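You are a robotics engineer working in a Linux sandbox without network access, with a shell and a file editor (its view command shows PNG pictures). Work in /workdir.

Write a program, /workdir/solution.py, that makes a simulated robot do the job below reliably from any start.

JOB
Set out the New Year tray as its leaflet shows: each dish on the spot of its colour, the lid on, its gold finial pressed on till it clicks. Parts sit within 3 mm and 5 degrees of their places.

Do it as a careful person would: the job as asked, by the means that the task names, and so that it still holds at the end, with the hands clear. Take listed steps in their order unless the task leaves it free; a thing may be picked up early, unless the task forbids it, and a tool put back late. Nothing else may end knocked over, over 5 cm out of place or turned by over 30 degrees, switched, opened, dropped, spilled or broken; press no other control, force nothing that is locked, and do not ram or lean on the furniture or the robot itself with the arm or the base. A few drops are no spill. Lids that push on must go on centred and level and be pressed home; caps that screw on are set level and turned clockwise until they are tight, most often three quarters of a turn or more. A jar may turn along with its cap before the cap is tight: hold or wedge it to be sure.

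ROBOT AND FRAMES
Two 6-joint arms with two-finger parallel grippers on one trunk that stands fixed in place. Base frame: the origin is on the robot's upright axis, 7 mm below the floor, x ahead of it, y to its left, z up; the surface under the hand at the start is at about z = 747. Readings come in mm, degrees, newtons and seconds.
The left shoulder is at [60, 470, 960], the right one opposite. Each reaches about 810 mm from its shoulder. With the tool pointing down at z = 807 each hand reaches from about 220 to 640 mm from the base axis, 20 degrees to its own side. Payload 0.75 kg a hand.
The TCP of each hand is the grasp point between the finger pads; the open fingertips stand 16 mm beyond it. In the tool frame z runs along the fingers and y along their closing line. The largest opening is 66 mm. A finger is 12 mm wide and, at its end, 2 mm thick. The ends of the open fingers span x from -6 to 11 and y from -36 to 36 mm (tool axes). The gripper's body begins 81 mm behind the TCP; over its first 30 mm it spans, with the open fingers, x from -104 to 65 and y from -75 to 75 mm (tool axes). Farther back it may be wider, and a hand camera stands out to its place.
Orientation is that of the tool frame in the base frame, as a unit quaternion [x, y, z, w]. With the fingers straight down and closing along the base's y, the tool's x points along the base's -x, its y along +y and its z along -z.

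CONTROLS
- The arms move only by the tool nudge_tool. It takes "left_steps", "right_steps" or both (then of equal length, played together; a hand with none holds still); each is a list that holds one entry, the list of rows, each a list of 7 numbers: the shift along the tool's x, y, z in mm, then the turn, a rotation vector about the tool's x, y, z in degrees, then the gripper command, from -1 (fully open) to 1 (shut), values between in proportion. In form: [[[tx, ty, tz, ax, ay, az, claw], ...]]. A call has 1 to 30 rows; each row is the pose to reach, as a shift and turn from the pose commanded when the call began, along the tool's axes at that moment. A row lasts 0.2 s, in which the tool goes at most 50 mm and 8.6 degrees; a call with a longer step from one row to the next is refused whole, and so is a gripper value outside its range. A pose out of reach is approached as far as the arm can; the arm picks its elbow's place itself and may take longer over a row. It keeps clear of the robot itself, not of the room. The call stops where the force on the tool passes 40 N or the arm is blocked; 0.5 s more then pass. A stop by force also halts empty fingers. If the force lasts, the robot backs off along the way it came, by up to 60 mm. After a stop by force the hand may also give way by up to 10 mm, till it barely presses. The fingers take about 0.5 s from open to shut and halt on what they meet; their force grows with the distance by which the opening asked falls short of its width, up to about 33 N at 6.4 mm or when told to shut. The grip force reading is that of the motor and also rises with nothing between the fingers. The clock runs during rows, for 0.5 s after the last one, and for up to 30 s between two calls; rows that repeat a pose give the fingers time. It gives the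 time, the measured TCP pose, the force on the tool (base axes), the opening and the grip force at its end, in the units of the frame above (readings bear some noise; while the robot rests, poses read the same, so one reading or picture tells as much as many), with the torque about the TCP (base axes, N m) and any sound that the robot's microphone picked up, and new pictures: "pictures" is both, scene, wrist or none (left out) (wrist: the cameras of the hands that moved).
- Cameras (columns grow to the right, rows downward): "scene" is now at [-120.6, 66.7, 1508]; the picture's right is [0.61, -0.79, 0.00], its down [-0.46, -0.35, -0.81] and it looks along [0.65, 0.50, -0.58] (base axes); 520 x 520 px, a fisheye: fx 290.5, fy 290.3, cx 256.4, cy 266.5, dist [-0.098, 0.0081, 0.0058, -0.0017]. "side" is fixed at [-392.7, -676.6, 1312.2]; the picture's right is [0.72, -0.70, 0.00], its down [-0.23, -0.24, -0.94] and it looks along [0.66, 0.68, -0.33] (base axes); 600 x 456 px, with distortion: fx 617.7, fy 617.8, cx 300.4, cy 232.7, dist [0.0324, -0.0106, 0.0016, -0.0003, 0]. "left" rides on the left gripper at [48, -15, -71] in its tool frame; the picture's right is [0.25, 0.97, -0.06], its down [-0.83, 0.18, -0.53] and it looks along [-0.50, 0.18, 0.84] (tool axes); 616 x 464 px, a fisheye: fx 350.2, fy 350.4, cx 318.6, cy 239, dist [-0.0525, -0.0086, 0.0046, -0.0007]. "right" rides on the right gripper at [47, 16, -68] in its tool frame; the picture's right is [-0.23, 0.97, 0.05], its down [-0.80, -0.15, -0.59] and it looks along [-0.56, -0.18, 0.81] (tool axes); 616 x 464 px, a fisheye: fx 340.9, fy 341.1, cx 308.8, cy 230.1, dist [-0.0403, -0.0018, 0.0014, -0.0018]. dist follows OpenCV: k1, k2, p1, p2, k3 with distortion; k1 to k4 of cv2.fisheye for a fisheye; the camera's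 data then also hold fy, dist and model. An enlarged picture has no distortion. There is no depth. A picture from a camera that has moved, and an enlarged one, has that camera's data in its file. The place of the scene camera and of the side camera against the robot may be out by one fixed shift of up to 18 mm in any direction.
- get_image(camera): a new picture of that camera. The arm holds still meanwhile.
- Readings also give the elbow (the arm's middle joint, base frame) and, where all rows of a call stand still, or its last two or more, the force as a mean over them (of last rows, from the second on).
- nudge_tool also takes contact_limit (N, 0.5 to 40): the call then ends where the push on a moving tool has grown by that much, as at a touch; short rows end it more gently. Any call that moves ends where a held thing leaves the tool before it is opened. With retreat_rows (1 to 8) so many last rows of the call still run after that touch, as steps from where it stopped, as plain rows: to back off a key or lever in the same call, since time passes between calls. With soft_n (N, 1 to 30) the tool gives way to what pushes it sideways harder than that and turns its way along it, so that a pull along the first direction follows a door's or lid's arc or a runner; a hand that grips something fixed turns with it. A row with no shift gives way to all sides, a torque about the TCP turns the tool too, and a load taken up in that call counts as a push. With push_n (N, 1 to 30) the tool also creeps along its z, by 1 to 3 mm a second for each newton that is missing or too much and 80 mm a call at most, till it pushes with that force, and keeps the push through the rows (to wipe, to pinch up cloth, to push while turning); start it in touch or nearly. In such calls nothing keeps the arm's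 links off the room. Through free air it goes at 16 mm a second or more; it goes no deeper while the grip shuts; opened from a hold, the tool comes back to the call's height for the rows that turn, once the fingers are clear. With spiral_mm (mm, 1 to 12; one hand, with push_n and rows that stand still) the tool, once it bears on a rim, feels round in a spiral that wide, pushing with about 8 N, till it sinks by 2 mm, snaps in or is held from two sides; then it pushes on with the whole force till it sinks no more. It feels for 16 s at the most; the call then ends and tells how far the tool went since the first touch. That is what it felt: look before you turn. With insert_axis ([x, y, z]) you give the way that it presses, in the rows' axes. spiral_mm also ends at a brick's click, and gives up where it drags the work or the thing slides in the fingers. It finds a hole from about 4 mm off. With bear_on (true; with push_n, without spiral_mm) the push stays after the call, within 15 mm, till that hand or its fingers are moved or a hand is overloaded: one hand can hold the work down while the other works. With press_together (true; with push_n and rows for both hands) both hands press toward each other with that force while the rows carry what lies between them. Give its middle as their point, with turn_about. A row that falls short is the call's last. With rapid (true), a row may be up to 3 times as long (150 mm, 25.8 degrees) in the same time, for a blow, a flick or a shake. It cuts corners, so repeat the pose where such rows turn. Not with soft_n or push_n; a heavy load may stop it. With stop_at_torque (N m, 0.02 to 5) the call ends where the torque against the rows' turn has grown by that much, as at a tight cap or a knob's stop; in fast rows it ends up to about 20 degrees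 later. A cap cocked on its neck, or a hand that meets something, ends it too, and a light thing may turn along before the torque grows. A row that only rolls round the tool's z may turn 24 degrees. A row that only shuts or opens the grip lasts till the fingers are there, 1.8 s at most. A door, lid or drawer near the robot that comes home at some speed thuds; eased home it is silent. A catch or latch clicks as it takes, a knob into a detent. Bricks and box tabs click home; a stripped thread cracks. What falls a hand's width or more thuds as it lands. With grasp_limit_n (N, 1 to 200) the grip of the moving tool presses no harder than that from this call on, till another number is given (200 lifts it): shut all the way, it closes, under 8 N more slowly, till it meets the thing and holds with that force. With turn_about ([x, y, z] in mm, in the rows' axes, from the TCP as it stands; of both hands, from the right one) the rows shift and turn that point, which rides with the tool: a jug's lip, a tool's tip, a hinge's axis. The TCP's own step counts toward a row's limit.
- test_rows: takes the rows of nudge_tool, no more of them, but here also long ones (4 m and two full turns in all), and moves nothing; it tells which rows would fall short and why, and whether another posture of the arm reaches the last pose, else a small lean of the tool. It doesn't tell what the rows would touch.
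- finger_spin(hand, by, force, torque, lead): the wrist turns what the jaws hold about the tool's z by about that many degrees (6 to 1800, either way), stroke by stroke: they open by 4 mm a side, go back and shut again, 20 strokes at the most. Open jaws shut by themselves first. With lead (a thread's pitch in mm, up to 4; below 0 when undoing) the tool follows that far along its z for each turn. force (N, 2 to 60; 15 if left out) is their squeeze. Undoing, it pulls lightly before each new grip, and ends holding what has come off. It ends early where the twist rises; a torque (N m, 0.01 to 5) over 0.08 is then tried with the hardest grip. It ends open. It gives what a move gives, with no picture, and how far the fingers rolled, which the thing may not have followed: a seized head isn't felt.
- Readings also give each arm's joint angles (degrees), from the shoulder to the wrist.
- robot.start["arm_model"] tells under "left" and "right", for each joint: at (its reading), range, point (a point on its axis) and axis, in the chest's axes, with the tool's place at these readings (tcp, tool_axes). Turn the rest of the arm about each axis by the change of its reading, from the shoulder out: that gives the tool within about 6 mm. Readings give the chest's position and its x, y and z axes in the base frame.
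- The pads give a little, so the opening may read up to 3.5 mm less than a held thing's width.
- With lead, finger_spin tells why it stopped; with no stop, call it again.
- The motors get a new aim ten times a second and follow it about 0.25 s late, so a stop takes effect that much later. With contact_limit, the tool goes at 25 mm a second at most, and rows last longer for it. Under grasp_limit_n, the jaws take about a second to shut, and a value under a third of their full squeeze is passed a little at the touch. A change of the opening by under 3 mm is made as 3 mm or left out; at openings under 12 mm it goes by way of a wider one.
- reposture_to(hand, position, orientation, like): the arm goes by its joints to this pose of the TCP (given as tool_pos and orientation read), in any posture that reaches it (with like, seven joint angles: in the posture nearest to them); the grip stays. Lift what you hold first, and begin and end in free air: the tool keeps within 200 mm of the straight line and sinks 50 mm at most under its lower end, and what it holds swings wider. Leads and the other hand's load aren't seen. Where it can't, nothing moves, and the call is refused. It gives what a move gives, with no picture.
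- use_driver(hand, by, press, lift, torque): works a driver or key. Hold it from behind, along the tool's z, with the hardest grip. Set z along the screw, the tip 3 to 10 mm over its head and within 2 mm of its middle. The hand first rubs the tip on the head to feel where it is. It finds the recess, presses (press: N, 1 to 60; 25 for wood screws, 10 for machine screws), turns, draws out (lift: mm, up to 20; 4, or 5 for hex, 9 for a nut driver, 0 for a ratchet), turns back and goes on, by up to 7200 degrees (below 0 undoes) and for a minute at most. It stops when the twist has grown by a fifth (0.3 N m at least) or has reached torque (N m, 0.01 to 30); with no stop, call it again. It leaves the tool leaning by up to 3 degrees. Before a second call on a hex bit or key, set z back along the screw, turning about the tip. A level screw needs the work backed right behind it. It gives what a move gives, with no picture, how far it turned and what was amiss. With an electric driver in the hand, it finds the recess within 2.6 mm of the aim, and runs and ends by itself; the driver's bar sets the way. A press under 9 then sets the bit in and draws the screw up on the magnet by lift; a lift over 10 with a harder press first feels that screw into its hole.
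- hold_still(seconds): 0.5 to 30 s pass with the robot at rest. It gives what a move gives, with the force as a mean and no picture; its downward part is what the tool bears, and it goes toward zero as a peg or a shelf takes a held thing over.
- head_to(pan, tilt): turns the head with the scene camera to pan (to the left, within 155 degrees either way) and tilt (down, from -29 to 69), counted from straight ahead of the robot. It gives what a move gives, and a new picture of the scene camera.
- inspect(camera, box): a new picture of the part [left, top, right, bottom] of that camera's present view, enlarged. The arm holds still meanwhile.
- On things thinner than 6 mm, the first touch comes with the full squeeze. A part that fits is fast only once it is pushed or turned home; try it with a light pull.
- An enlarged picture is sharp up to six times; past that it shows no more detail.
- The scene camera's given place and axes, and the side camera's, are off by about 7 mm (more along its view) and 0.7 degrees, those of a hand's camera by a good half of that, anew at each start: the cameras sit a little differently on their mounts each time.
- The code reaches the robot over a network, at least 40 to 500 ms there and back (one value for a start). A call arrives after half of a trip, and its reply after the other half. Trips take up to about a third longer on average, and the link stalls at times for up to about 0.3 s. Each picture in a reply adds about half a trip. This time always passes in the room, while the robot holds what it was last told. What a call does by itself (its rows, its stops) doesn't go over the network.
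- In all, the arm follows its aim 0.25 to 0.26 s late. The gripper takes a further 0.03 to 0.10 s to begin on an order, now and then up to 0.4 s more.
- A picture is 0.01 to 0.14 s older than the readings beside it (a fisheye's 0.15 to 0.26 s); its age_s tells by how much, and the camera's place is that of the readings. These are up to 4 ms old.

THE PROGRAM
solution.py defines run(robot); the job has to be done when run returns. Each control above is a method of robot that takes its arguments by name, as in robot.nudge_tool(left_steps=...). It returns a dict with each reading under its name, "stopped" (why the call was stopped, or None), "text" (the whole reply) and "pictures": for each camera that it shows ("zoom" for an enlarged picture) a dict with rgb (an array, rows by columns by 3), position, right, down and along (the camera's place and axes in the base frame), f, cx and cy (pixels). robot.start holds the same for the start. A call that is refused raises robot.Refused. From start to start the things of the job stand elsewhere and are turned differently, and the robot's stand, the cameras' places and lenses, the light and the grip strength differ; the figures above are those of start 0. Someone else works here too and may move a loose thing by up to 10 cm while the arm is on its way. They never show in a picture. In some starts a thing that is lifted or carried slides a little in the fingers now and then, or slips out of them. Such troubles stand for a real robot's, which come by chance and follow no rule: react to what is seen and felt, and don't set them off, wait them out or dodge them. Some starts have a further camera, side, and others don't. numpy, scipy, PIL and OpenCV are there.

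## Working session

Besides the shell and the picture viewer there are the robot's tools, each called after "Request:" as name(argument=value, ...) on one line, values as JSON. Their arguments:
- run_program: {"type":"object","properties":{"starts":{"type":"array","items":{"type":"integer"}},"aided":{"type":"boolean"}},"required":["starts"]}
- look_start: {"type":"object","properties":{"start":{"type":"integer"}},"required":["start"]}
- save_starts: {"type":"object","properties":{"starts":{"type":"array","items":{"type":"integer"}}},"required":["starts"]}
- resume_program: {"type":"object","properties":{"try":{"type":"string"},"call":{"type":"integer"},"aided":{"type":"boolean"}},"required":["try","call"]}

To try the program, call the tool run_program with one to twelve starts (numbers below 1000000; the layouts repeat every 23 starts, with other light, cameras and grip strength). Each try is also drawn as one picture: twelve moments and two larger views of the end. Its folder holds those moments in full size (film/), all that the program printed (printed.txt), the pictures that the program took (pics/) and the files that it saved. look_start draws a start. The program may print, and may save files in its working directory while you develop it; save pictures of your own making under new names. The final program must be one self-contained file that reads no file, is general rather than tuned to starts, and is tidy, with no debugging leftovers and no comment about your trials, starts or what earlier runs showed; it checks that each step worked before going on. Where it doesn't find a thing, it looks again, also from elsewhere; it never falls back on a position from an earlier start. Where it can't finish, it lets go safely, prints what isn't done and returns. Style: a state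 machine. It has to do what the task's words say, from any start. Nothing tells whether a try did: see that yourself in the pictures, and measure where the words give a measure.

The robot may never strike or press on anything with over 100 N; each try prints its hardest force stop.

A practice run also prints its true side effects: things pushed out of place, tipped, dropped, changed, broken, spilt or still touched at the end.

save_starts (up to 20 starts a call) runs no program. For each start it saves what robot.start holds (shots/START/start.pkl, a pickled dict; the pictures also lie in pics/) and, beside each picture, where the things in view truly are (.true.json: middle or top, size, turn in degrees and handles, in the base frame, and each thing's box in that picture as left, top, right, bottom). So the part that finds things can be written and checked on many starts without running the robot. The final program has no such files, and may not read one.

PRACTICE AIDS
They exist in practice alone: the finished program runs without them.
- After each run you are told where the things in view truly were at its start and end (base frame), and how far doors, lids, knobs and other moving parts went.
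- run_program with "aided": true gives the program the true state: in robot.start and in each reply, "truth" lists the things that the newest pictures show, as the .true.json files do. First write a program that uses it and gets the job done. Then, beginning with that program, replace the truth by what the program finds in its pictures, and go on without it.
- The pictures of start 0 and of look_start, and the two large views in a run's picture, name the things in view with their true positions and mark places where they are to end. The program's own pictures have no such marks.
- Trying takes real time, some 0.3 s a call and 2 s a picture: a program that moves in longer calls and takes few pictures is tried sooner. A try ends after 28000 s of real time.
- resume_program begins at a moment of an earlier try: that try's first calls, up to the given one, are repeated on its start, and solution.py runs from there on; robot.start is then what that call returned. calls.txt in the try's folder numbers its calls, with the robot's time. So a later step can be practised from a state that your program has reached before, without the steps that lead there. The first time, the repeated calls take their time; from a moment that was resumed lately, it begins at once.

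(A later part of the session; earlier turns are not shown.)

```bash
cd /workdir && cat src/h_job.py
```

```text
# ---------------------------------------------------------------- the job

MOST_MOVES, MOST_SETBACKS_IN_A_ROW = 60, 8
TRAVEL_HEIGHT, HOVER = 125.0, 50.0
# The ways in which a part may have left the pose in which it was last seen.
PUSHED, TIPPED, TURNED = spread(45, 1, 0, 4), spread(10, 10, 7, 8), spread(0, 0, 0, 30)


class Job:
    """The state machine. Each state is a method that does one step and returns the next state."""

    def __init__(self, robot):
        self.robot, self.head = robot, Head(robot)
        self.hands = [Hand(robot, side) for side in ("left", "right")]
        self.table = None
        self.surveyed = self.clicked = False
        self.moves = self.setbacks = 0
        self.hand = self.part = self.grip = self.origin = self.anchor = self.target = None
        self.holding = self.placing = self.returning = False

    def run(self):
        state = self.prepare
        while state:
            try:
                state = state()
            except (Setback, self.robot.Refused) as trouble:
                print(f"Setback in {state.__name__}: {trouble}")
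                self.setbacks += 1
                state = self.recover if self.setbacks <= MOST_SETBACKS_IN_A_ROW else self.give_up
            except Impasse as trouble:
                print(f"Cannot go on: {trouble}")
                state = self.give_up

    # ---- looking round

    def prepare(self):
        """Find and measure the tray, then the board and the leaflet."""
        self.park()
        for aim in Head.AIMS:
            self.head.turn_to(aim)
            view = self.head.overview()
            rough = find_tray(view)
            if rough:
                break
        else:
            raise Impasse("the tray is not to be seen")
        tray = min(self.hands, key=lambda hand: norm(rough.frame[:3, 3] - hand.linkage.shoulder)).gauge(rough)
        seen = inv(rough.frame) @ view.camera
        view.camera = tray.frame @ pose(seen[:3, 3] * tray.scale / rough.scale, seen[:3, :3])
        self.head.correction = view.camera @ inv(camera_of(self.head.picture))
        table = Table(view, tray)
        table.find_board(view)
        self.park()
        for aim in Head.AIMS:
            self.head.turn_to(aim)
            table.read_leaflet(self.head.view(tray.frame[:3, 3] + grid((170, 380), (-330, 300), (0, 270))))
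            if table.leaflet:
                self.table = table
                table.discover(view)
                self.surveyed = not table.missing()
                return self.choose if self.surveyed else self.survey
        raise Impasse("the leaflet cannot be read")

    def survey(self):
        """See where everything is now, looking from elsewhere for what is missing."""
        self.park()
        for aim in Head.AIMS:
            self.head.turn_to(aim)
            view = self.head.overview()
            if self.table.confirm(view):
                self.table.discover(view)
                self.surveyed = True
                if not self.table.missing():
                    return self.choose
        if not self.surveyed:
            raise Setback("the tray is no longer to be seen")
        return self.search

    def search(self):
        """Look for the missing parts with the hand cameras."""
        for hand in self.hands:
            self.park(but=hand)
            toward = heading(self.table.tray.frame[:3, 3] - hand.linkage.shoulder)
            for azimuth in (toward - 40, toward - 10, min(toward + 30, 40)):
                stage = upright([*hand.linkage.shoulder[:2], self.table.level], azimuth)
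                hand.travel(stage @ pose([430, 0, 190], DOWN), self.floor)
                self.table.discover(hand.look())
                if not self.table.missing():
                    return self.choose
        return self.choose

    def choose(self):
        """Plan the next move, in the leaflet's order."""
        table, steps = self.table, self.table.open_steps()
        if not self.surveyed and (not steps or steps[0][0] == "lid"):
            return self.survey
        if not steps and self.clicked:
            return self.finish
        step = steps[0] if steps else ("finial", "")
        parts = [part for part in table.having(*step) if not (steps and table.in_place(part))]
        move = next_move(table, self.hands, parts, self.setbacks) if parts else None
        if not self.surveyed and not (move and table.in_place(move.part.at(move.place))):
            return self.survey
        if move is None:
            raise Setback(f"the {' '.join(step[::-1]).strip()} " + ("cannot be taken" if parts else "is not to be seen"))
        self.moves += 1
        if self.moves > MOST_MOVES:
            raise Impasse("the parts do not stay in their places")
        self.hand, self.part, self.grip, self.origin = move.hand, move.part, move.grip, move.part.frame
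        self.head_for(move.place)
        return self.approach

    # ---- moving one part

    def approach(self):
        """Hover over the part and find it with the hand camera."""
        hand, part = self.hand, self.part
        self.park(but=hand)
        hand.opening = self.width + 14
        hand.travel(raised(part.frame, HOVER) @ self.grip, self.floor)
        view = self.find_part()
        if not self.plan_holds():
            return self.choose
        for other in self.table.besides(part, *self.table.tray_group()):
            if other.beside(moved(part.frame @ self.grip, FINGERTIP)) < 25:
                hand.sight(view, [other], self.table.besides(other))
        return self.grasp

    def grasp(self):
        """Straddle the part, shut the fingers and check that it is between them."""
        hand, part = self.hand, self.part
        room = min(*room_for((part.frame @ self.grip)[None], self.width + 8, self.table.obstacles(part)),
                   *room_inside(part, self.grip[None], self.width + 8) + 3)
        if room < 7:
            hand.opening = self.width + max(room + 4, 7)
        for _ in range(4):
            hand.settle(part.frame @ raised(self.grip, 19), 1.2)
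            self.find_part()
            if not self.plan_holds():
                return self.choose
            if apart(hand.tool, part.frame @ raised(self.grip, 19)) < 2.5:
                break
        else:
            raise Setback(f"the hand does not come to rest over the {part}")
        self.surveyed, aim = False, part.frame @ self.grip
        hand.move(aim, 6)
        if hand.tool[2, 3] > aim[2, 3] + 2 or apart(hand.tool, aim) > (1.8 if self.width > 5 else 3):
            hand.settle(aim, 1.2)
        if hand.tool[2, 3] > aim[2, 3] + 4:
            raise Setback(f"the fingers do not get down on the {part}")
        hand.set_opening(0)
        if not self.has_hold():
            hand.set_opening(hand.gap + 6)
            raise Setback(f"the fingers did not close on the {part}")
        self.holding, self.returning, hand.clicks = True, False, 0
        self.grip = self.grip @ pose((inv(part.frame @ self.grip) @ hand.tool)[:3, 3] * [1, 0, 1])
        return self.lift

    def lift(self):
        """Raise the part a little and see how it hangs in the fingers."""
        self.hand.move(raised(self.hand.tool, 10), 4)
        self.check_hold(self.hand.look())
        return self.carry

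    def carry(self):
        """Take the part, level, to above its goal, passing just over what stands in the way."""
        hand, part = self.hand, self.part
        part.frame = hand.tool @ inv(self.grip)
        others = self.table.besides(part)
        way = route(hand, part, self.grip, raised(self.goal, 40))
        tops = [other.hull()[:, 2].max() for other in others if other.beside(way[:, :3, 3]).min() < part.radius + 15]
        way[:, 2, 3] = max([self.table.level + DISH_HEIGHT * part.scale, *tops]) + 11
        for _ in range(3):
            hand.move(way[0] @ self.grip, 12)
            if hand.tool[2, 3] > (way[0] @ self.grip)[2, 3] - 3:
                break
        hand.follow(hand.paced([hand.posture(frame @ self.grip) for frame in way], 22))
        self.watch()
        return self.lower

    def lower(self):
        """Bring the part down, lining it up above each edge that it has to pass."""
        hand, kind = self.hand, self.part.kind
        for _ in range(4):
            for height in self.gates():
                self.line_up(height)
            height = self.release_height()
            hand.move(raised(self.goal, height - 0.3) @ self.grip, 3, free=False)
            aside, high = self.watch()
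            for _ in range(HANDLING[kind].pushes if self.placing else 0):
                if high < height + 0.8 or aside > 2.5 or (kind == "dish" and high > height + 4):
                    break
                hand.bear_down(3)
                aside, high = self.watch()
            if self.placing and kind in ("cup", "finial") and high < 5:
                return self.press
            if high < height + (2.5 if self.placing else 6):
                return self.release
            hand.move(raised(hand.tool, 10), 4)
        raise Setback(f"the {self.part} does not go down into its place")

    def press(self):
        """Press the cup lightly into its ring, or the finial on, harder and harder, till it clicks."""
        hand, finial = self.hand, self.part.kind == "finial"
        for _ in range(20 if finial else 5):
            if hand.clicks or hand.force[2] > (35 if finial else 10):
                break
            hand.bear_down(3)
        self.clicked = finial and hand.clicks > 0
        return self.release

    def release(self):
        """Let go, draw back and check where the part stands."""
        hand, part, table = self.hand, self.part, self.table
        self.let_go()
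        part.frame = self.goal
        view = hand.look()
        self.find_anchor(view)
        fit, seen = table.measure(view, part, spread(2.5, 2.5, 3, 2.5))
        if fit.match < 0.5:
            raise Setback(f"the {part} is not where it was put")
        part.frame, part.doubt = seen.frame, seen.doubt
        if self.placing and not table.in_place(part):
            raise Setback(f"the {part} does not sit in its place")
        if self.placing and part.kind == "finial" and not self.clicked:
            raise Setback("the finial has not clicked")
        if self.returning:
            return self.survey
        if self.placing:
            self.setbacks = 0
        return self.choose

    # ---- trouble and the end

    def recover(self):
        """Put down what is still held, then look at everything again."""
        self.surveyed = False
        if self.holding and not self.has_hold():
            self.holding = False
            self.table.parts.remove(self.part)
        if self.holding and not self.returning:
            spot = Planner(self.table, self.hands, self.part, 0).resting_place(self.hand, self.grip)
            self.head_for(self.origin if spot is None else spot)
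            self.returning = True
            return self.carry
        self.set_down()
        return self.survey if self.table else self.prepare

    def give_up(self):
        for step in (self.set_down, self.park):
            try:
                step()
            except (Setback, self.robot.Refused) as trouble:
                print(f"While clearing away: {trouble}")
        steps = (self.table.open_steps() if self.table else WANTED) or [("finial's click", "")]
        print("Not done:", ", ".join(" ".join(step[::-1]).strip() for step in steps))

    def finish(self):
        self.park()
        print("Done: the dishes are on their spots, the lid is on and the finial has clicked.")

    # ---- helpers of the states

    @property
    def floor(self):
        return (self.table.level if self.table else TABLE_HEIGHT + 30) + TRAVEL_HEIGHT

    @property
    def width(self):
        return HANDLING[self.part.kind].width * self.part.scale

    @property
    def foot(self):
        """The points of the part that are lined up; how a round part is turned hardly matters."""
        return DISH_CORNERS if self.part.kind == "dish" else circle(0.3 * self.part.radius)

    @property
    def goal(self):
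        return self.anchor.frame @ self.target if self.placing else self.target

    def head_for(self, place):
        """A place in the tray or on the lid moves with it; any other is fixed."""
        self.placing = self.table.in_place(self.part.at(place))
        self.anchor = self.table.having("lid")[0] if self.placing and self.part.kind == "finial" else self.table.tray
        self.target = inv(self.anchor.frame) @ place if self.placing else place

    def park(self, but=None):
        for hand in self.hands:
            if hand is not but:
                hand.park(self.floor)

    def has_hold(self):
        return max(self.width - 4, 0.8) < self.hand.gap < self.width + 2.5

    def find_part(self):
        view = self.hand.look()
        if not self.hand.sight(view, [self.part], self.table.besides(self.part), (PUSHED, TIPPED, PUSHED + TURNED)):
            raise Setback(f"the {self.part} is not where it was")
        return view

    def plan_holds(self):
        """Whether the part lies about as the plan took it to, and within reach."""
        part = self.part
        if norm(part.hull() - part.at(self.origin).hull(), axis=1).max() > 9:
            self.surveyed = False
            return False
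        return reach_costs(self.hand, (part.frame @ self.grip)[None])[0][0] < np.inf

    def find_anchor(self, view):
        """Check the hand's pose against the tray or the lid, or against the parts round a free spot."""
        hand, table = self.hand, self.table
        if not self.placing:
            others = [other for other in table.besides(self.part, *table.tray_group()) if view.shows(other.hull()).mean() > 0.6]
            for other in sorted(others, key=lambda other: apart(other.frame, self.goal))[:2]:
                hand.sight(view, [other], table.besides(other))
            return
        group = table.tray_group(self.part)
        shown = group if self.anchor is table.tray else [self.anchor]
        before = self.anchor.frame
        if not hand.sight(view, shown, table.besides(*shown), (PUSHED,)):
            raise Setback(f"the {self.anchor} is not where it was")
        if shown is not group:
            shift(table.tray_group(self.part, self.anchor), self.anchor.frame @ inv(before) @ table.tray.frame)

    def check_hold(self, view):
        if not self.has_hold():
            raise Setback(f"the {self.part} has slipped out")
        self.grip = self.hand.grip_on(view, self.part, self.grip, self.table.besides(self.part))
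        self.part.frame = self.hand.tool @ inv(self.grip)

    def watch(self):
        """See the held part and its goal in one picture. Tells how far aside and how high its foot is."""
        view, part = self.hand.look(), self.part
        self.check_hold(view)
        self.find_anchor(view)
        part.frame = self.hand.tool @ inv(self.grip)
        errors = part.outer(self.foot) - part.at(self.goal).outer(self.foot)
        return norm(errors[:, :2], axis=1).max(), errors[:, 2].mean()

    def gates(self):
        """Heights over the goal at which the part's foot is just above edges that it has to pass."""
        edges = {"cup": [DIVIDER_TOP - TRAY_FLOOR], "dish": [DISH_HEIGHT, RIM_TOP - TRAY_FLOOR, DIVIDER_TOP - TRAY_FLOOR],
                 "lid": [DISH_HEIGHT, RIM_TOP - TRAY_FLOOR], "finial": [STUD_TOP - FLANGE_TOP]}
        return self.part.scale * np.array(edges[self.part.kind] if self.placing else [DISH_HEIGHT]) + 3

    def line_up(self, height):
        """Bring the held part to so high over its goal, until the camera agrees."""
        tolerance = 0.9 if self.placing and height < 25 else 1.8
        for attempt in range(4):
            foot = moved(inv(self.grip), self.part.scale * self.foot)
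            self.hand.settle(raised(self.goal, height) @ self.grip, tolerance, foot)
            aside = self.watch()[0]
            if aside < tolerance * (1.25 + 0.25 * attempt):
                return
        if aside > 5:
            raise Setback(f"the {self.part} cannot be lined up")

    def release_height(self):
        """Between close neighbours the part is let go a little high, where the fingers have room to open."""
        heights = np.arange(0, 4.0)
        tools = np.array([raised(self.goal, height) @ self.grip for height in heights])
        room = room_for(tools, self.width + 2 * HANDLING[self.part.kind].release, self.table.besides(self.part))
        return heights[min((room < -0.7).sum(), len(heights) - 1)]

    def let_go(self):
        hand = self.hand
        hand.relax()
        hand.set_opening(hand.gap + 2 * HANDLING[self.part.kind].release)
        self.holding = False
        tool = hand.tool
        hand.move(raised(tool, 14), 4)
        hand.move(raised(tool, HOVER), 20)

    def set_down(self):
        """As a last resort, lower what is held onto whatever is under it, and let go."""
        if self.holding:
            hand = self.hand
            for _ in range(30):
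                before = hand.tool
                hand.move(raised(before, -5), 3, free=False)
                if hand.tool[2, 3] > before[2, 3] - 1:
                    break
            self.let_go()


def run(robot):
    Job(robot).run()
```

```bash
cd /workdir && cat src/c_vision.py src/e_table.py
```

```text
# ---------------------------------------------------------------- vision

DIRECTIONS = 12
BLUR, FAINTEST_EDGE = 0.5, 6.0
UNSEEN_CREDIT = 0.25
SEARCH_YAWS = {"dish": (0, 360, 10.0), "tray": (0, 45, 5.0), "leaflet": (-24, 25, 1.5), "board": (-24, 25, 0.8)}

# match is the share of the visible outline that lies on edges of the picture.
Fit = namedtuple("Fit", "frame information match points")


def camera_of(picture):
    axes = np.transpose([picture["right"], picture["down"], picture["along"]])
    return pose(picture["position"], Rotation.from_matrix(axes).as_matrix())


def pixels_of(picture, points):
    """Where points, given in the camera's axes, appear in its picture."""
    x, y, z = np.moveaxis(points, -1, 0)
    zoom = 1 / np.maximum(z, 1e-6)
    if picture.get("model") == "fisheye":
        radius = np.hypot(x, y) + 1e-9
        angle = np.arctan2(radius, z)
        zoom = angle * np.polyval([*picture["dist"][::-1], 1], angle ** 2) / radius
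    return np.stack([picture["cx"] + picture["f"] * zoom * x,
                     picture["cy"] + picture.get("fy", picture["f"]) * zoom * y], -1)


def sampled(image, pixels, method=cv2.INTER_LINEAR):
    return cv2.remap(image, np.float32(pixels), None, method, borderMode=cv2.BORDER_REPLICATE)


class View:
    """Pictures from one place, joined into a picture without distortion, and its edges."""

    def __init__(self, pictures, camera, focal, low, high):
        """low and high bound the view, as slopes to the right and down."""
        self.camera, self.focal, self.centre = camera, focal, -focal * np.asarray(low)
        self.size = np.int32(focal * np.subtract(high, low))
        pixels = np.stack(np.meshgrid(*map(np.arange, self.size)), -1)
        rays = np.dstack([(pixels - self.centre) / focal, np.ones(self.size[::-1])])
        total = weights = 0
        for picture in pictures:
            source = pixels_of(picture, rays)
            border = np.minimum(source, np.array(picture["rgb"].shape[1::-1]) - 1 - source).min(-1)
            weight = np.float32(np.clip(border, 1e-4, 40))[..., None]
            total = total + weight * sampled(np.float32(picture["rgb"]), source, cv2.INTER_CUBIC)
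            weights = weights + weight
        self.rgb = total / weights
        self.open = np.uint8(weights[..., 0] > 3)
        self.open[[0, -1]] = self.open[:, [0, -1]] = 0

    def pixels(self, points):
        points = moved(inv(self.camera), points)
        return self.centre + self.focal * points[..., :2] / np.maximum(points[..., 2:], 3)

    def blank(self, corners):
        """Leave out what a convex body covers."""
        outline = cv2.convexHull(np.int32(self.pixels(corners)))
        cv2.fillConvexPoly(self.open, outline, 0)
        cv2.polylines(self.open, [outline], True, 0, 7)

    def strike(self, part):
        """Leave out the edges that a part accounts for."""
        if part.kind == "leaflet":
            self.blank(part.outer(moved(PAGE, PAGE_CORNERS)))
        elif part.kind in ("tray", "lid"):
            outline = self.outline([part])
            ends = [self.pixels(moved(part.frame, outline[:, :3] + way * outline[:, 3:])) for way in (-3, 3)]
            cv2.polylines(self.open, list(np.int32(np.stack(ends, 1) + 0.5)), False, 0, 3)
        else:
            self.blank(part.hull())

    def shows(self, points):
        column, row = np.clip(np.int32(self.pixels(points)), 0, self.size - 1).T
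        return self.open[row, column] > 0

    def colours(self, points):
        return sampled(self.rgb, self.pixels(points)[None])[0]

    @cached_property
    def edges(self):
        """Edge points, and for each direction and pixel the number of the nearest one."""
        smooth = cv2.GaussianBlur(self.rgb, (0, 0), BLUR)
        dx, dy = (cv2.Scharr(smooth, -1, *order, scale=1 / 32) for order in ((1, 0), (0, 1)))
        xx, xy, yy = (np.einsum("ijk,ijk->ij", a, b) for a, b in ((dx, dx), (dx, dy), (dy, dy)))
        strength = np.sqrt((xx + yy + np.hypot(xx - yy, 2 * xy)) / 2)
        lit = (self.open > 0) & (strength > 0.05)
        row, column = np.nonzero(lit & (strength > max(FAINTEST_EDGE, 2.2 * np.median(strength[lit]))))
        angle = np.arctan2(*(cv2.GaussianBlur(m, (0, 0), 1.0)[row, column] for m in (2 * xy, xx - yy))) / 2
        place, normal, top = np.c_[column, row], np.c_[np.cos(angle), np.sin(angle)], strength[row, column]
        ahead, behind = (map_coordinates(strength, (place + way * normal).T[::-1], order=1) for way in (1, -1))
        crest = (top > ahead) & (top >= behind)
        chains = np.zeros_like(self.open)
        chains[row[crest], column[crest]] = 1
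        chains = cv2.connectedComponents(chains)[1]
        crest &= np.bincount(chains.ravel())[chains[row, column]] >= 7
        place = place + normal * ((ahead - behind) / np.maximum(2 * (2 * top - ahead - behind), 1e-6))[:, None]
        nearest = np.full((DIRECTIONS,) + self.open.shape, len(place), np.int32)
        for k in range(DIRECTIONS):
            chosen = np.flatnonzero(crest & (np.cos(2 * (angle - k * np.pi / DIRECTIONS)) > np.cos(np.radians(34))))
            if len(chosen):
                blank = np.ones_like(self.open)
                blank[row[chosen], column[chosen]] = 0
                labels = cv2.distanceTransformWithLabels(blank, cv2.DIST_L2, 3, labelType=cv2.DIST_LABEL_PIXEL)[1]
                nearest[k] = chosen[labels - 1]
        return np.float32(np.r_[place, [[-1e4, -1e4]]].T), nearest

    def compare(self, frames, outline):
        """Lay an outline over the picture in many poses, given in the camera's axes."""
        (columns, rows), nearest = self.edges
        frames, outline = np.float32(frames), np.float32(outline)
        levers, tangents = (np.moveaxis(frames[:, :3, :3] @ outline[:, k:k + 3].T, 1, 0) for k in (0, 3))
        points = levers + frames[:, :3, 3].T[..., None]
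        depth = np.maximum(points[2], 3)
        x, y = points[:2] / depth
        nx, ny = y * tangents[2] - tangents[1], tangents[0] - x * tangents[2]
        nx, ny = np.array([nx, ny]) / (np.sqrt(nx * nx + ny * ny) + 1e-9)
        u, v = float(self.centre[0]) + self.focal * x, float(self.centre[1]) + self.focal * y
        column, row = (np.int32(np.clip(w + 0.5, 0, size - 1)) for w, size in zip((u, v), self.size.tolist()))
        edge = nearest[np.int32(np.arctan2(ny, nx) * (DIRECTIONS / np.pi) + DIRECTIONS + 0.5) % DIRECTIONS, row, column]
        du, dv = columns[edge] - u, rows[edge] - v
        miss = du * nx + dv * ny
        square = miss ** 2 + np.maximum(abs(du * ny - dv * nx) - 1.5, 0) ** 2
        return self.open[row, column] > 0, square, miss, levers, (nx, ny, -nx * x - ny * y), self.focal / depth

    def credits(self, frames, outline, width):
        """How well each point of the outline lies on an edge in each pose, and whether it is seen."""
        seen, square, *_ = self.compare(frames, outline)
        return np.where(seen, np.exp(-0.5 * np.minimum(square / width ** 2, 30)), UNSEEN_CREDIT), seen

    def scores(self, frames, outline, width):
        batches = np.array_split(frames, len(frames) * len(outline) // 50000 + 1)
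        return np.concatenate([self.credits(batch, outline, width)[0].mean(1) for batch in batches])

    def pull(self, anchors, offsets, precision, outline, widths):
        """Draw poses toward the nearest edges, against a spring that holds them to their anchors."""
        for width in widths:
            seen, square, miss, levers, slope, zoom = self.compare(nudged(anchors, offsets), outline)
            slope = np.array(slope) * zoom
            jacobian = np.moveaxis(np.r_[slope, np.radians(np.cross(levers, slope, axis=0))], 0, 1)
            weights = seen / (1 + square / (2 * width) ** 2) ** 2 * (60 / len(outline) / width ** 2)
            weighted = np.float64(jacobian * weights[:, None])
            information = weighted @ np.float64(jacobian).transpose(0, 2, 1)
            offsets = offsets + solve(information + precision,
                                      weighted @ np.float64(miss)[..., None] - precision @ offsets[..., None])[..., 0]
        return offsets, information

    def outline(self, parts, others=(), frame=None):
        """The visible edges of parts, in the frame of the first, if that were at the given pose."""
        if frame is not None:
            parts = [part.at(frame @ inv(parts[0].frame) @ part.frame) for part in parts]
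        eye = self.camera[:3, 3]
        edges = np.vstack([part.edges(eye) for part in parts])
        for part in [*parts, *others]:
            edges = edges[~part.hides(edges[:, :3], eye)]
        return np.c_[moved(inv(parts[0].frame), edges[:, :3]), edges[:, 3:] @ parts[0].frame[:3, :3]]

    def fit(self, parts, doubt, others=(), tries=120):
        """Find the pose of the first part, with the rest riding on it, near where it is believed to be."""
        axes = np.kron(np.eye(2), self.camera[:3, :3])
        anchor, doubt = inv(self.camera) @ parts[0].frame, axes.T @ doubt @ axes
        precision, zoom = inv(doubt), self.focal / max(norm(anchor[:3, 3]), 60)

        def best(offsets, outline, width, count):
            strain = np.einsum("ki,ij,kj->k", offsets, precision, offsets)
            return offsets[np.argsort(0.001 * strain - self.scores(nudged(anchor, offsets), outline, width))[:count]]

        def in_sight(offset):
            frame = self.camera @ nudged(anchor, offset)
            outline = self.outline(parts, others, frame)
            return outline[self.shows(moved(frame, outline[:, :3]))]

        outline = in_sight(np.zeros(6)) if tries <= 120 else self.outline(parts, others)
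        if len(outline) < 12:
            return Fit(parts[0].frame, np.zeros((6, 6)), 0.0, 0)
        coarse = max(2.0, 1.5 * zoom)
        offsets = scatter(doubt, 12 * tries) * np.linspace(0, 2, 12 * tries)[:, None]
        offsets = best(offsets, thinned(outline, 60), 1.5 * coarse, tries)
        offsets = self.pull(anchor, offsets, precision, thinned(outline, 110), np.geomspace(coarse, 1.2, 8))[0]
        offsets = best(offsets, thinned(outline, 250), 1.2, 6)
        outline = in_sight(offsets[0])
        if len(outline) < 12:
            return Fit(parts[0].frame, np.zeros((6, 6)), 0.0, 0)
        shake = scatter(inv(precision + inv(spread(1.5, 2.5, 1.5, 1.5))), 24)
        offsets = self.pull(anchor, np.r_[offsets, offsets[0] + shake], precision, thinned(outline, 250), (2, 1.5, 1.2, 1, 0.8))[0]
        fine = max(1.0, 0.7 * zoom)
        offsets, information = self.pull(anchor, best(offsets, outline, 0.9 * fine, 1), precision, outline,
                                         fine * np.array([0.8, 0.7, 0.6]))
        credits, seen = self.credits(nudged(anchor, offsets), outline, fine)
        return Fit(self.camera @ nudged(anchor, offsets[0]), axes @ information[0] @ axes.T,
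                   credits[seen].sum() / max(seen.sum(), 20), seen.sum())

    def refit(self, parts, doubts, others, enough):
        """Fit within ever wider doubts till the match is enough. A pose farther off has to fit clearly better."""
        best = None
        for doubt in doubts:
            fit = self.fit(parts, doubt, others, int(np.clip(4 * np.trace(doubt), 60, 4000)))
            if best is None or fit.match > best.match + 0.12:
                best = fit
            if best.match > enough:
                break
        return best

    def search(self, part, places, count, lean=0.0):
        """Rough poses of a part that stands at about one of the places, the likeliest first."""
        places = places[self.shows(places + part.height * UP)]
        if not len(places):
            return []
        eye, zoom = self.camera[:3, 3], self.focal / norm(places.mean(0) - self.camera[:3, 3])
        if part.kind in SEARCH_YAWS:
            frames = upright(places[:, None], np.arange(*SEARCH_YAWS[part.kind])).reshape(-1, 4, 4)
            outline = part.shape.creases * np.repeat([part.scale, 1], 3)
            outline = outline[outline[:, 2] > (0.99 * part.height if part.kind == "dish" else 0)]
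        else:
            frames = upright(places, heading((places - eye).T))
            outline = self.outline([part.at(frames[norm(places - places.mean(0), axis=1).argmin()])])
        leans = turn(lean * bearing(np.random.default_rng(0).uniform(0, 360, len(frames))))
        frames = inv(self.camera) @ frames @ pose(rotation=leans)
        for points, keep in ((14, 20000), (50, 1500)):
            frames = frames[np.argsort(-self.scores(frames, thinned(outline, points), 2.5 * zoom))[:keep]]
        axes = np.kron(np.eye(2), self.camera[:3, :3])
        offsets = self.pull(frames, np.zeros((len(frames), 6)), inv(axes.T @ spread(4, lean / 2, lean / 2, 6) @ axes),
                            thinned(outline, 50), zoom * np.array([2.5, 2, 1.5, 1.2, 1]))[0]
        frames = nudged(frames, offsets)
        frames = self.camera @ frames[np.argsort(-self.scores(frames, thinned(outline, 150), max(zoom, 1)))]
        found = []
        while len(frames) and len(found) < count:
            found.append(frames[0])
            frames = frames[apart(frames, frames[0]) > 12]
        return found


def joined(pictures, camera):
    """One view made of enlarged pictures."""
    slopes = np.vstack([(np.array([[0, 0], p["rgb"].shape[1::-1]]) - [p["cx"], p["cy"]]) / p["f"] for p in pictures])
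    return View(pictures, camera, 1100.0, slopes.min(0), slopes.max(0))


def thinned(rows, count):
    return rows[np.linspace(0, len(rows) - 1, min(count, len(rows))).astype(int)]


def scatter(doubt, count):
    """Random nudges with this covariance."""
    variances, axes = np.linalg.eigh(doubt)
    return np.random.default_rng(0).normal(size=(count, 6)) * np.sqrt(abs(variances)) @ axes.T


# ---------------------------------------------------------------- the things on the table

WORK_ZONE = (200, 800), (-300, 810)
TABLE_HEIGHT = 752.0
COLOURS = {"green": (0.26, 0.51, 0.23), "white": (0.36, 0.33, 0.31),
           "blue": (0.18, 0.30, 0.52), "yellow": (0.54, 0.40, 0.06)}
WANTED = Counter({("lid", ""): 1, ("cup", ""): 1, **{("dish", colour): 2 for colour in COLOURS}, ("finial", ""): 1})


def colour_misfits(samples):
    """How far the samples' middle colour lies from each of the named colours."""
    colour = np.median(samples, 0)
    return norm(colour / (colour.sum() + 1e-6) - np.array(list(COLOURS.values())), axis=1)


def shared_out(misfits, times):
    """Names for patches of colour, each name used so many times."""
    return [list(COLOURS)[k // times] for k in linear_sum_assignment(np.repeat(misfits, times, 1))[1]]


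def colour_of(view, part):
    """The colour of a dish's inner walls. Other parts need no colour to tell them apart."""
    if part.kind != "dish":
        return ""
    walls = part.outer(np.vstack([loop_edges(inset(DISH_CORNERS, WALL) + z * UP)[:, :3] for z in (24, 27, 30)]))
    walls = walls[view.shows(walls) & ~part.hides(walls, view.camera[:3, 3])]
    if not len(walls):
        return "unseen"
    misfits = colour_misfits(view.colours(walls))
    return list(COLOURS)[misfits.argmin()] if misfits.min() < 0.2 else "other"


def disc(radius):
    points = grid(*[np.linspace(-radius, radius, 11)] * 2)
    return points[norm(points, axis=1) <= radius]


def zone_places(height, spacing):
    return grid(*[np.arange(low, high, spacing) for low, high in WORK_ZONE], [height])


def find_tray(view):
    """The empty tray, its scale chosen so that it stands at about the height of the table."""
    eye, found = view.camera[:3, 3], []
    for scale in (0.9, 0.95, 1.0, 1.05, 1.1):
        tray = Part("tray", np.eye(4), scale)
        for frame in view.search(tray, zone_places(TABLE_HEIGHT, 6), 1):
            ray = np.r_[unit(frame[:3, 3] - eye), 0, 0, 0]
            found.append((view.fit([tray.at(frame)], spread(3, 3, 1, 3) + 30 ** 2 * np.outer(ray, ray)), tray))
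    fit, tray = max(found, key=lambda pair: pair[0].match)
    if fit.match < 0.55:
        return None
    ratio = (TABLE_HEIGHT - eye[2]) / (fit.frame[2, 3] - eye[2])
    return replace(tray, frame=pose(eye + ratio * (fit.frame[:3, 3] - eye), fit.frame[:3, :3]), scale=ratio * tray.scale)


class Table:
    """The tray, the board, the leaflet and the loose parts, as they were last seen."""

    def __init__(self, view, tray):
        self.tray, self.scale, self.level, self.parts = tray, tray.scale, tray.frame[2, 3], []
        patch = np.pad(disc(0.6 * SPOT_RADIUS), ((0, 0), (0, 1))) + TRAY_FLOOR * UP
        self.spots = shared_out([colour_misfits(view.colours(tray.outer(patch + SPOT_CIRCLE * bearing(45 * k))))
                                 for k in range(8)], 2)
        self.board = self.leaflet = self.order = None

    def find_fixture(self, view, kind, offsets, doubt):
        """The board or the leaflet, at about one of these offsets from the tray."""
        model = Part(kind, np.eye(4), 1.0)
        fits = [view.fit([model.at(frame)], doubt) for frame in view.search(model, self.tray.frame[:3, 3] + offsets, 4)]
        fit = max(fits, key=lambda fit: fit.match, default=None)
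        return model.at(fit.frame) if fit and fit.match > 0.35 else None

    def find_board(self, view):
        offsets = grid(np.arange(-120, 120, 5), np.arange(-270, 270, 5), [-BOARD_THICKNESS])
        self.board = self.find_fixture(view, "board", offsets, spread(8, 6, 0.6, 1.5))

    def read_leaflet(self, view):
        """Find the leaflet behind the tray, and read the order of the dishes from its steps 3 to 6."""
        offsets = grid(np.arange(110, 330, 6), np.arange(-200, 200, 6), [-5])
        self.leaflet = self.find_fixture(view, "leaflet", offsets, spread(10, 6, 1.5, 2))
        if self.leaflet:
            page, patch, misfits = self.leaflet.frame @ PAGE, np.pad(disc(8), ((0, 0), (1, 0))), []
            paper = np.median(view.colours(moved(page, patch + [0, -100, PAGE_ROWS[0] + 15])), 0)
            for step in range(2, 6):
                icon = patch + [0, PAGE_COLUMNS[step % 5 + 1] + 14, PAGE_ROWS[step // 5] - 13]
                misfits.append(colour_misfits(view.colours(moved(page, icon)) / paper))
            dishes = [("dish", colour) for colour in shared_out(np.square(misfits), 1)]
            self.order = [("cup", ""), *dishes, ("lid", ""), ("finial", "")]

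    def having(self, kind, colour=""):
        return [part for part in self.parts if (part.kind, part.colour) == (kind, colour)]

    def besides(self, *parts):
        return [other for other in (self.tray, *self.parts) if other not in parts]

    def obstacles(self, part):
        return [*filter(None, (self.board, self.leaflet)), *self.besides(part)]

    def missing(self):
        return WANTED - Counter((part.kind, part.colour) for part in self.parts)

    def places(self, part):
        """The poses in which a part would be in its place."""
        floor = raised(self.tray.frame, TRAY_FLOOR * self.scale)
        if part.kind == "dish":
            return [floor @ upright(SLOT_CIRCLE * self.scale * bearing(45 * k), 45 * k)
                    for k, colour in enumerate(self.spots) if colour == part.colour]
        if part.kind == "finial":
            return [raised(lid.frame, FLANGE_TOP * self.scale) for lid in self.having("lid") if self.in_place(lid)]
        return [floor]

    def sits_at(self, part, place):
        offset = inv(place) @ part.frame
        return (norm(offset[:2, 3]) < 4 and abs(offset[2, 3]) < 2.5 and tilt_of(offset) < 4
                and (part.kind != "dish" or abs(yaw_of(offset)) < 6))

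    def in_place(self, part):
        return any(self.sits_at(part, place) for place in self.places(part))

    def free_places(self, part):
        return [place for place in self.places(part)
                if not any(self.sits_at(twin, place) for twin in self.having(part.kind, part.colour) if twin is not part)]

    def tray_group(self, *without):
        return [self.tray] + [part for part in self.parts if part not in without and self.in_place(part)]

    def open_steps(self):
        return [step for step in self.order or WANTED if sum(map(self.in_place, self.having(*step))) < WANTED[step]]

    def footing(self, part):
        """The part's pose if it stood flat on what is under its middle."""
        height = self.level
        if apart(part.frame, self.tray.frame) < (6 if part.kind == "lid" else 95 * self.scale):
            height += TRAY_FLOOR * self.scale
        elif self.board and self.board.beside(part.frame[:3, 3]) > 0.6 * part.radius:
            height -= BOARD_THICKNESS
        for lid in self.having("lid"):
            if part.kind != "lid" and apart(part.frame, lid.frame) < lid.radius and part.frame[2, 3] > lid.frame[2, 3] + 25:
                height = lid.frame[2, 3] + self.scale * (FLANGE_TOP if apart(part.frame, lid.frame) < 18 else LID_TOP)
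        return upright([*part.frame[:2, 3], height], yaw_of(part.frame))

    def measure(self, view, part, doubt, tries=120):
        """Fit a part near its pose; it counts as standing flat unless a free pose fits clearly better."""
        others = self.besides(part)
        free = view.fit([part], doubt, others, tries)
        frame, ray = free.frame, part.at(free.frame).outer(part.shape.height * UP) - view.camera[:3, 3]
        for _ in range(2):
            rise = self.footing(part.at(frame))[2, 3] - frame[2, 3]
            frame = pose(ray * rise / min(ray[2], -20)) @ frame
        flat = view.fit([part.at(self.footing(part.at(frame)))], spread(2, 0.5, 0.4, 2), others, 20)
        footing = self.footing(part.at(flat.frame))
        level = abs(flat.frame[2, 3] - footing[2, 3]) + part.radius * np.radians(tilt_of(flat.frame)) < 3.5
        if level and flat.match > (0.85 if tilt_of(free.frame) < 5 else 0.95) * free.match:
            return flat, replace(part, frame=footing, doubt=spread(2, 0.3, 0, 1.5))
        return free, replace(part, frame=free.frame, doubt=spread(2, 2, 1.5, 1.5) + 16 * inv(free.information + 16 * inv(doubt)))

    def confirm(self, view):
        """Follow the tray and the known parts; forget those that are no longer where they were."""
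        group = self.tray_group()
        for doubt, tries in ((spread(3, 1, 0.3, 2), 120), (spread(40, 1, 0.3, 6), 3000)):
            fit = view.fit(group, doubt, self.besides(*group), tries)
            if fit.match > 0.5:
                break
        else:
            return False
        shift(group, upright([*fit.frame[:2, 3], self.level], yaw_of(fit.frame)))
        view.camera = self.tray.frame @ inv(fit.frame) @ view.camera
        covered = any(part.kind == "lid" for part in group)
        for part in list(self.parts):
            if covered and part in group and part.kind in ("cup", "dish"):
                continue
            fit, seen = self.measure(view, part, part.doubt + spread(2, 1, 3, 2), 40)
            if fit.match < 0.55 or colour_of(view, seen) != part.colour:
                self.parts.remove(part)
            elif part not in group or not self.in_place(seen):
                part.frame, part.doubt = seen.frame, seen.doubt
        return True

    def discover(self, view):
        """Look for the missing parts, upright or tilted; the plainest are taken first."""
        for part in filter(None, (self.leaflet, *self.besides())):
            view.strike(part)
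        for least, leans in ((0.74, [0]), (0.6, [0, 16])):
            for kind in ("lid", "cup", "dish", "finial"):
                count = sum(number for (wanted, _), number in self.missing().items() if wanted == kind)
                if count:
                    self.discover_kind(view, Part(kind, np.eye(4), self.scale), count, leans, least)

    def discover_kind(self, view, model, count, leans, least):
        found = [self.measure(view, model.at(frame), spread(3, 1, 1, 4) + lean * spread(1.5, 2, 2, 2), 30 + 20 * lean)
                 for lean in leans for frame in view.search(model, zone_places(self.level, 5), 2 * count + 3, lean)]
        for fit, part in sorted(found, key=lambda pair: -pair[0].match):
            outline = view.outline([part])
            part.colour = colour_of(view, part)
            fresh = view.shows(moved(part.frame, outline[:, :3])).mean() > 0.5
            if fit.match > least and fresh and self.missing()[part.kind, part.colour]:
                self.parts.append(part)
                view.strike(part)

    def free_spots(self, part):
        """Places on the board where the part could be put down, however it is turned."""
        spots = zone_places(self.level, 10)
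        spots = spots[self.board.beside(spots) < -0.8 * part.radius] if self.board else spots[:0]
        room = np.min([other.beside(spots) for other in (self.leaflet, *self.besides(part))], 0) - part.radius
        return spots[room > 4], room[room > 4]


def shift(group, frame):
    """Give the first part of a group a new pose; the rest ride along."""
    change = frame @ inv(group[0].frame)
    for part in group:
        part.frame = change @ part.frame
```

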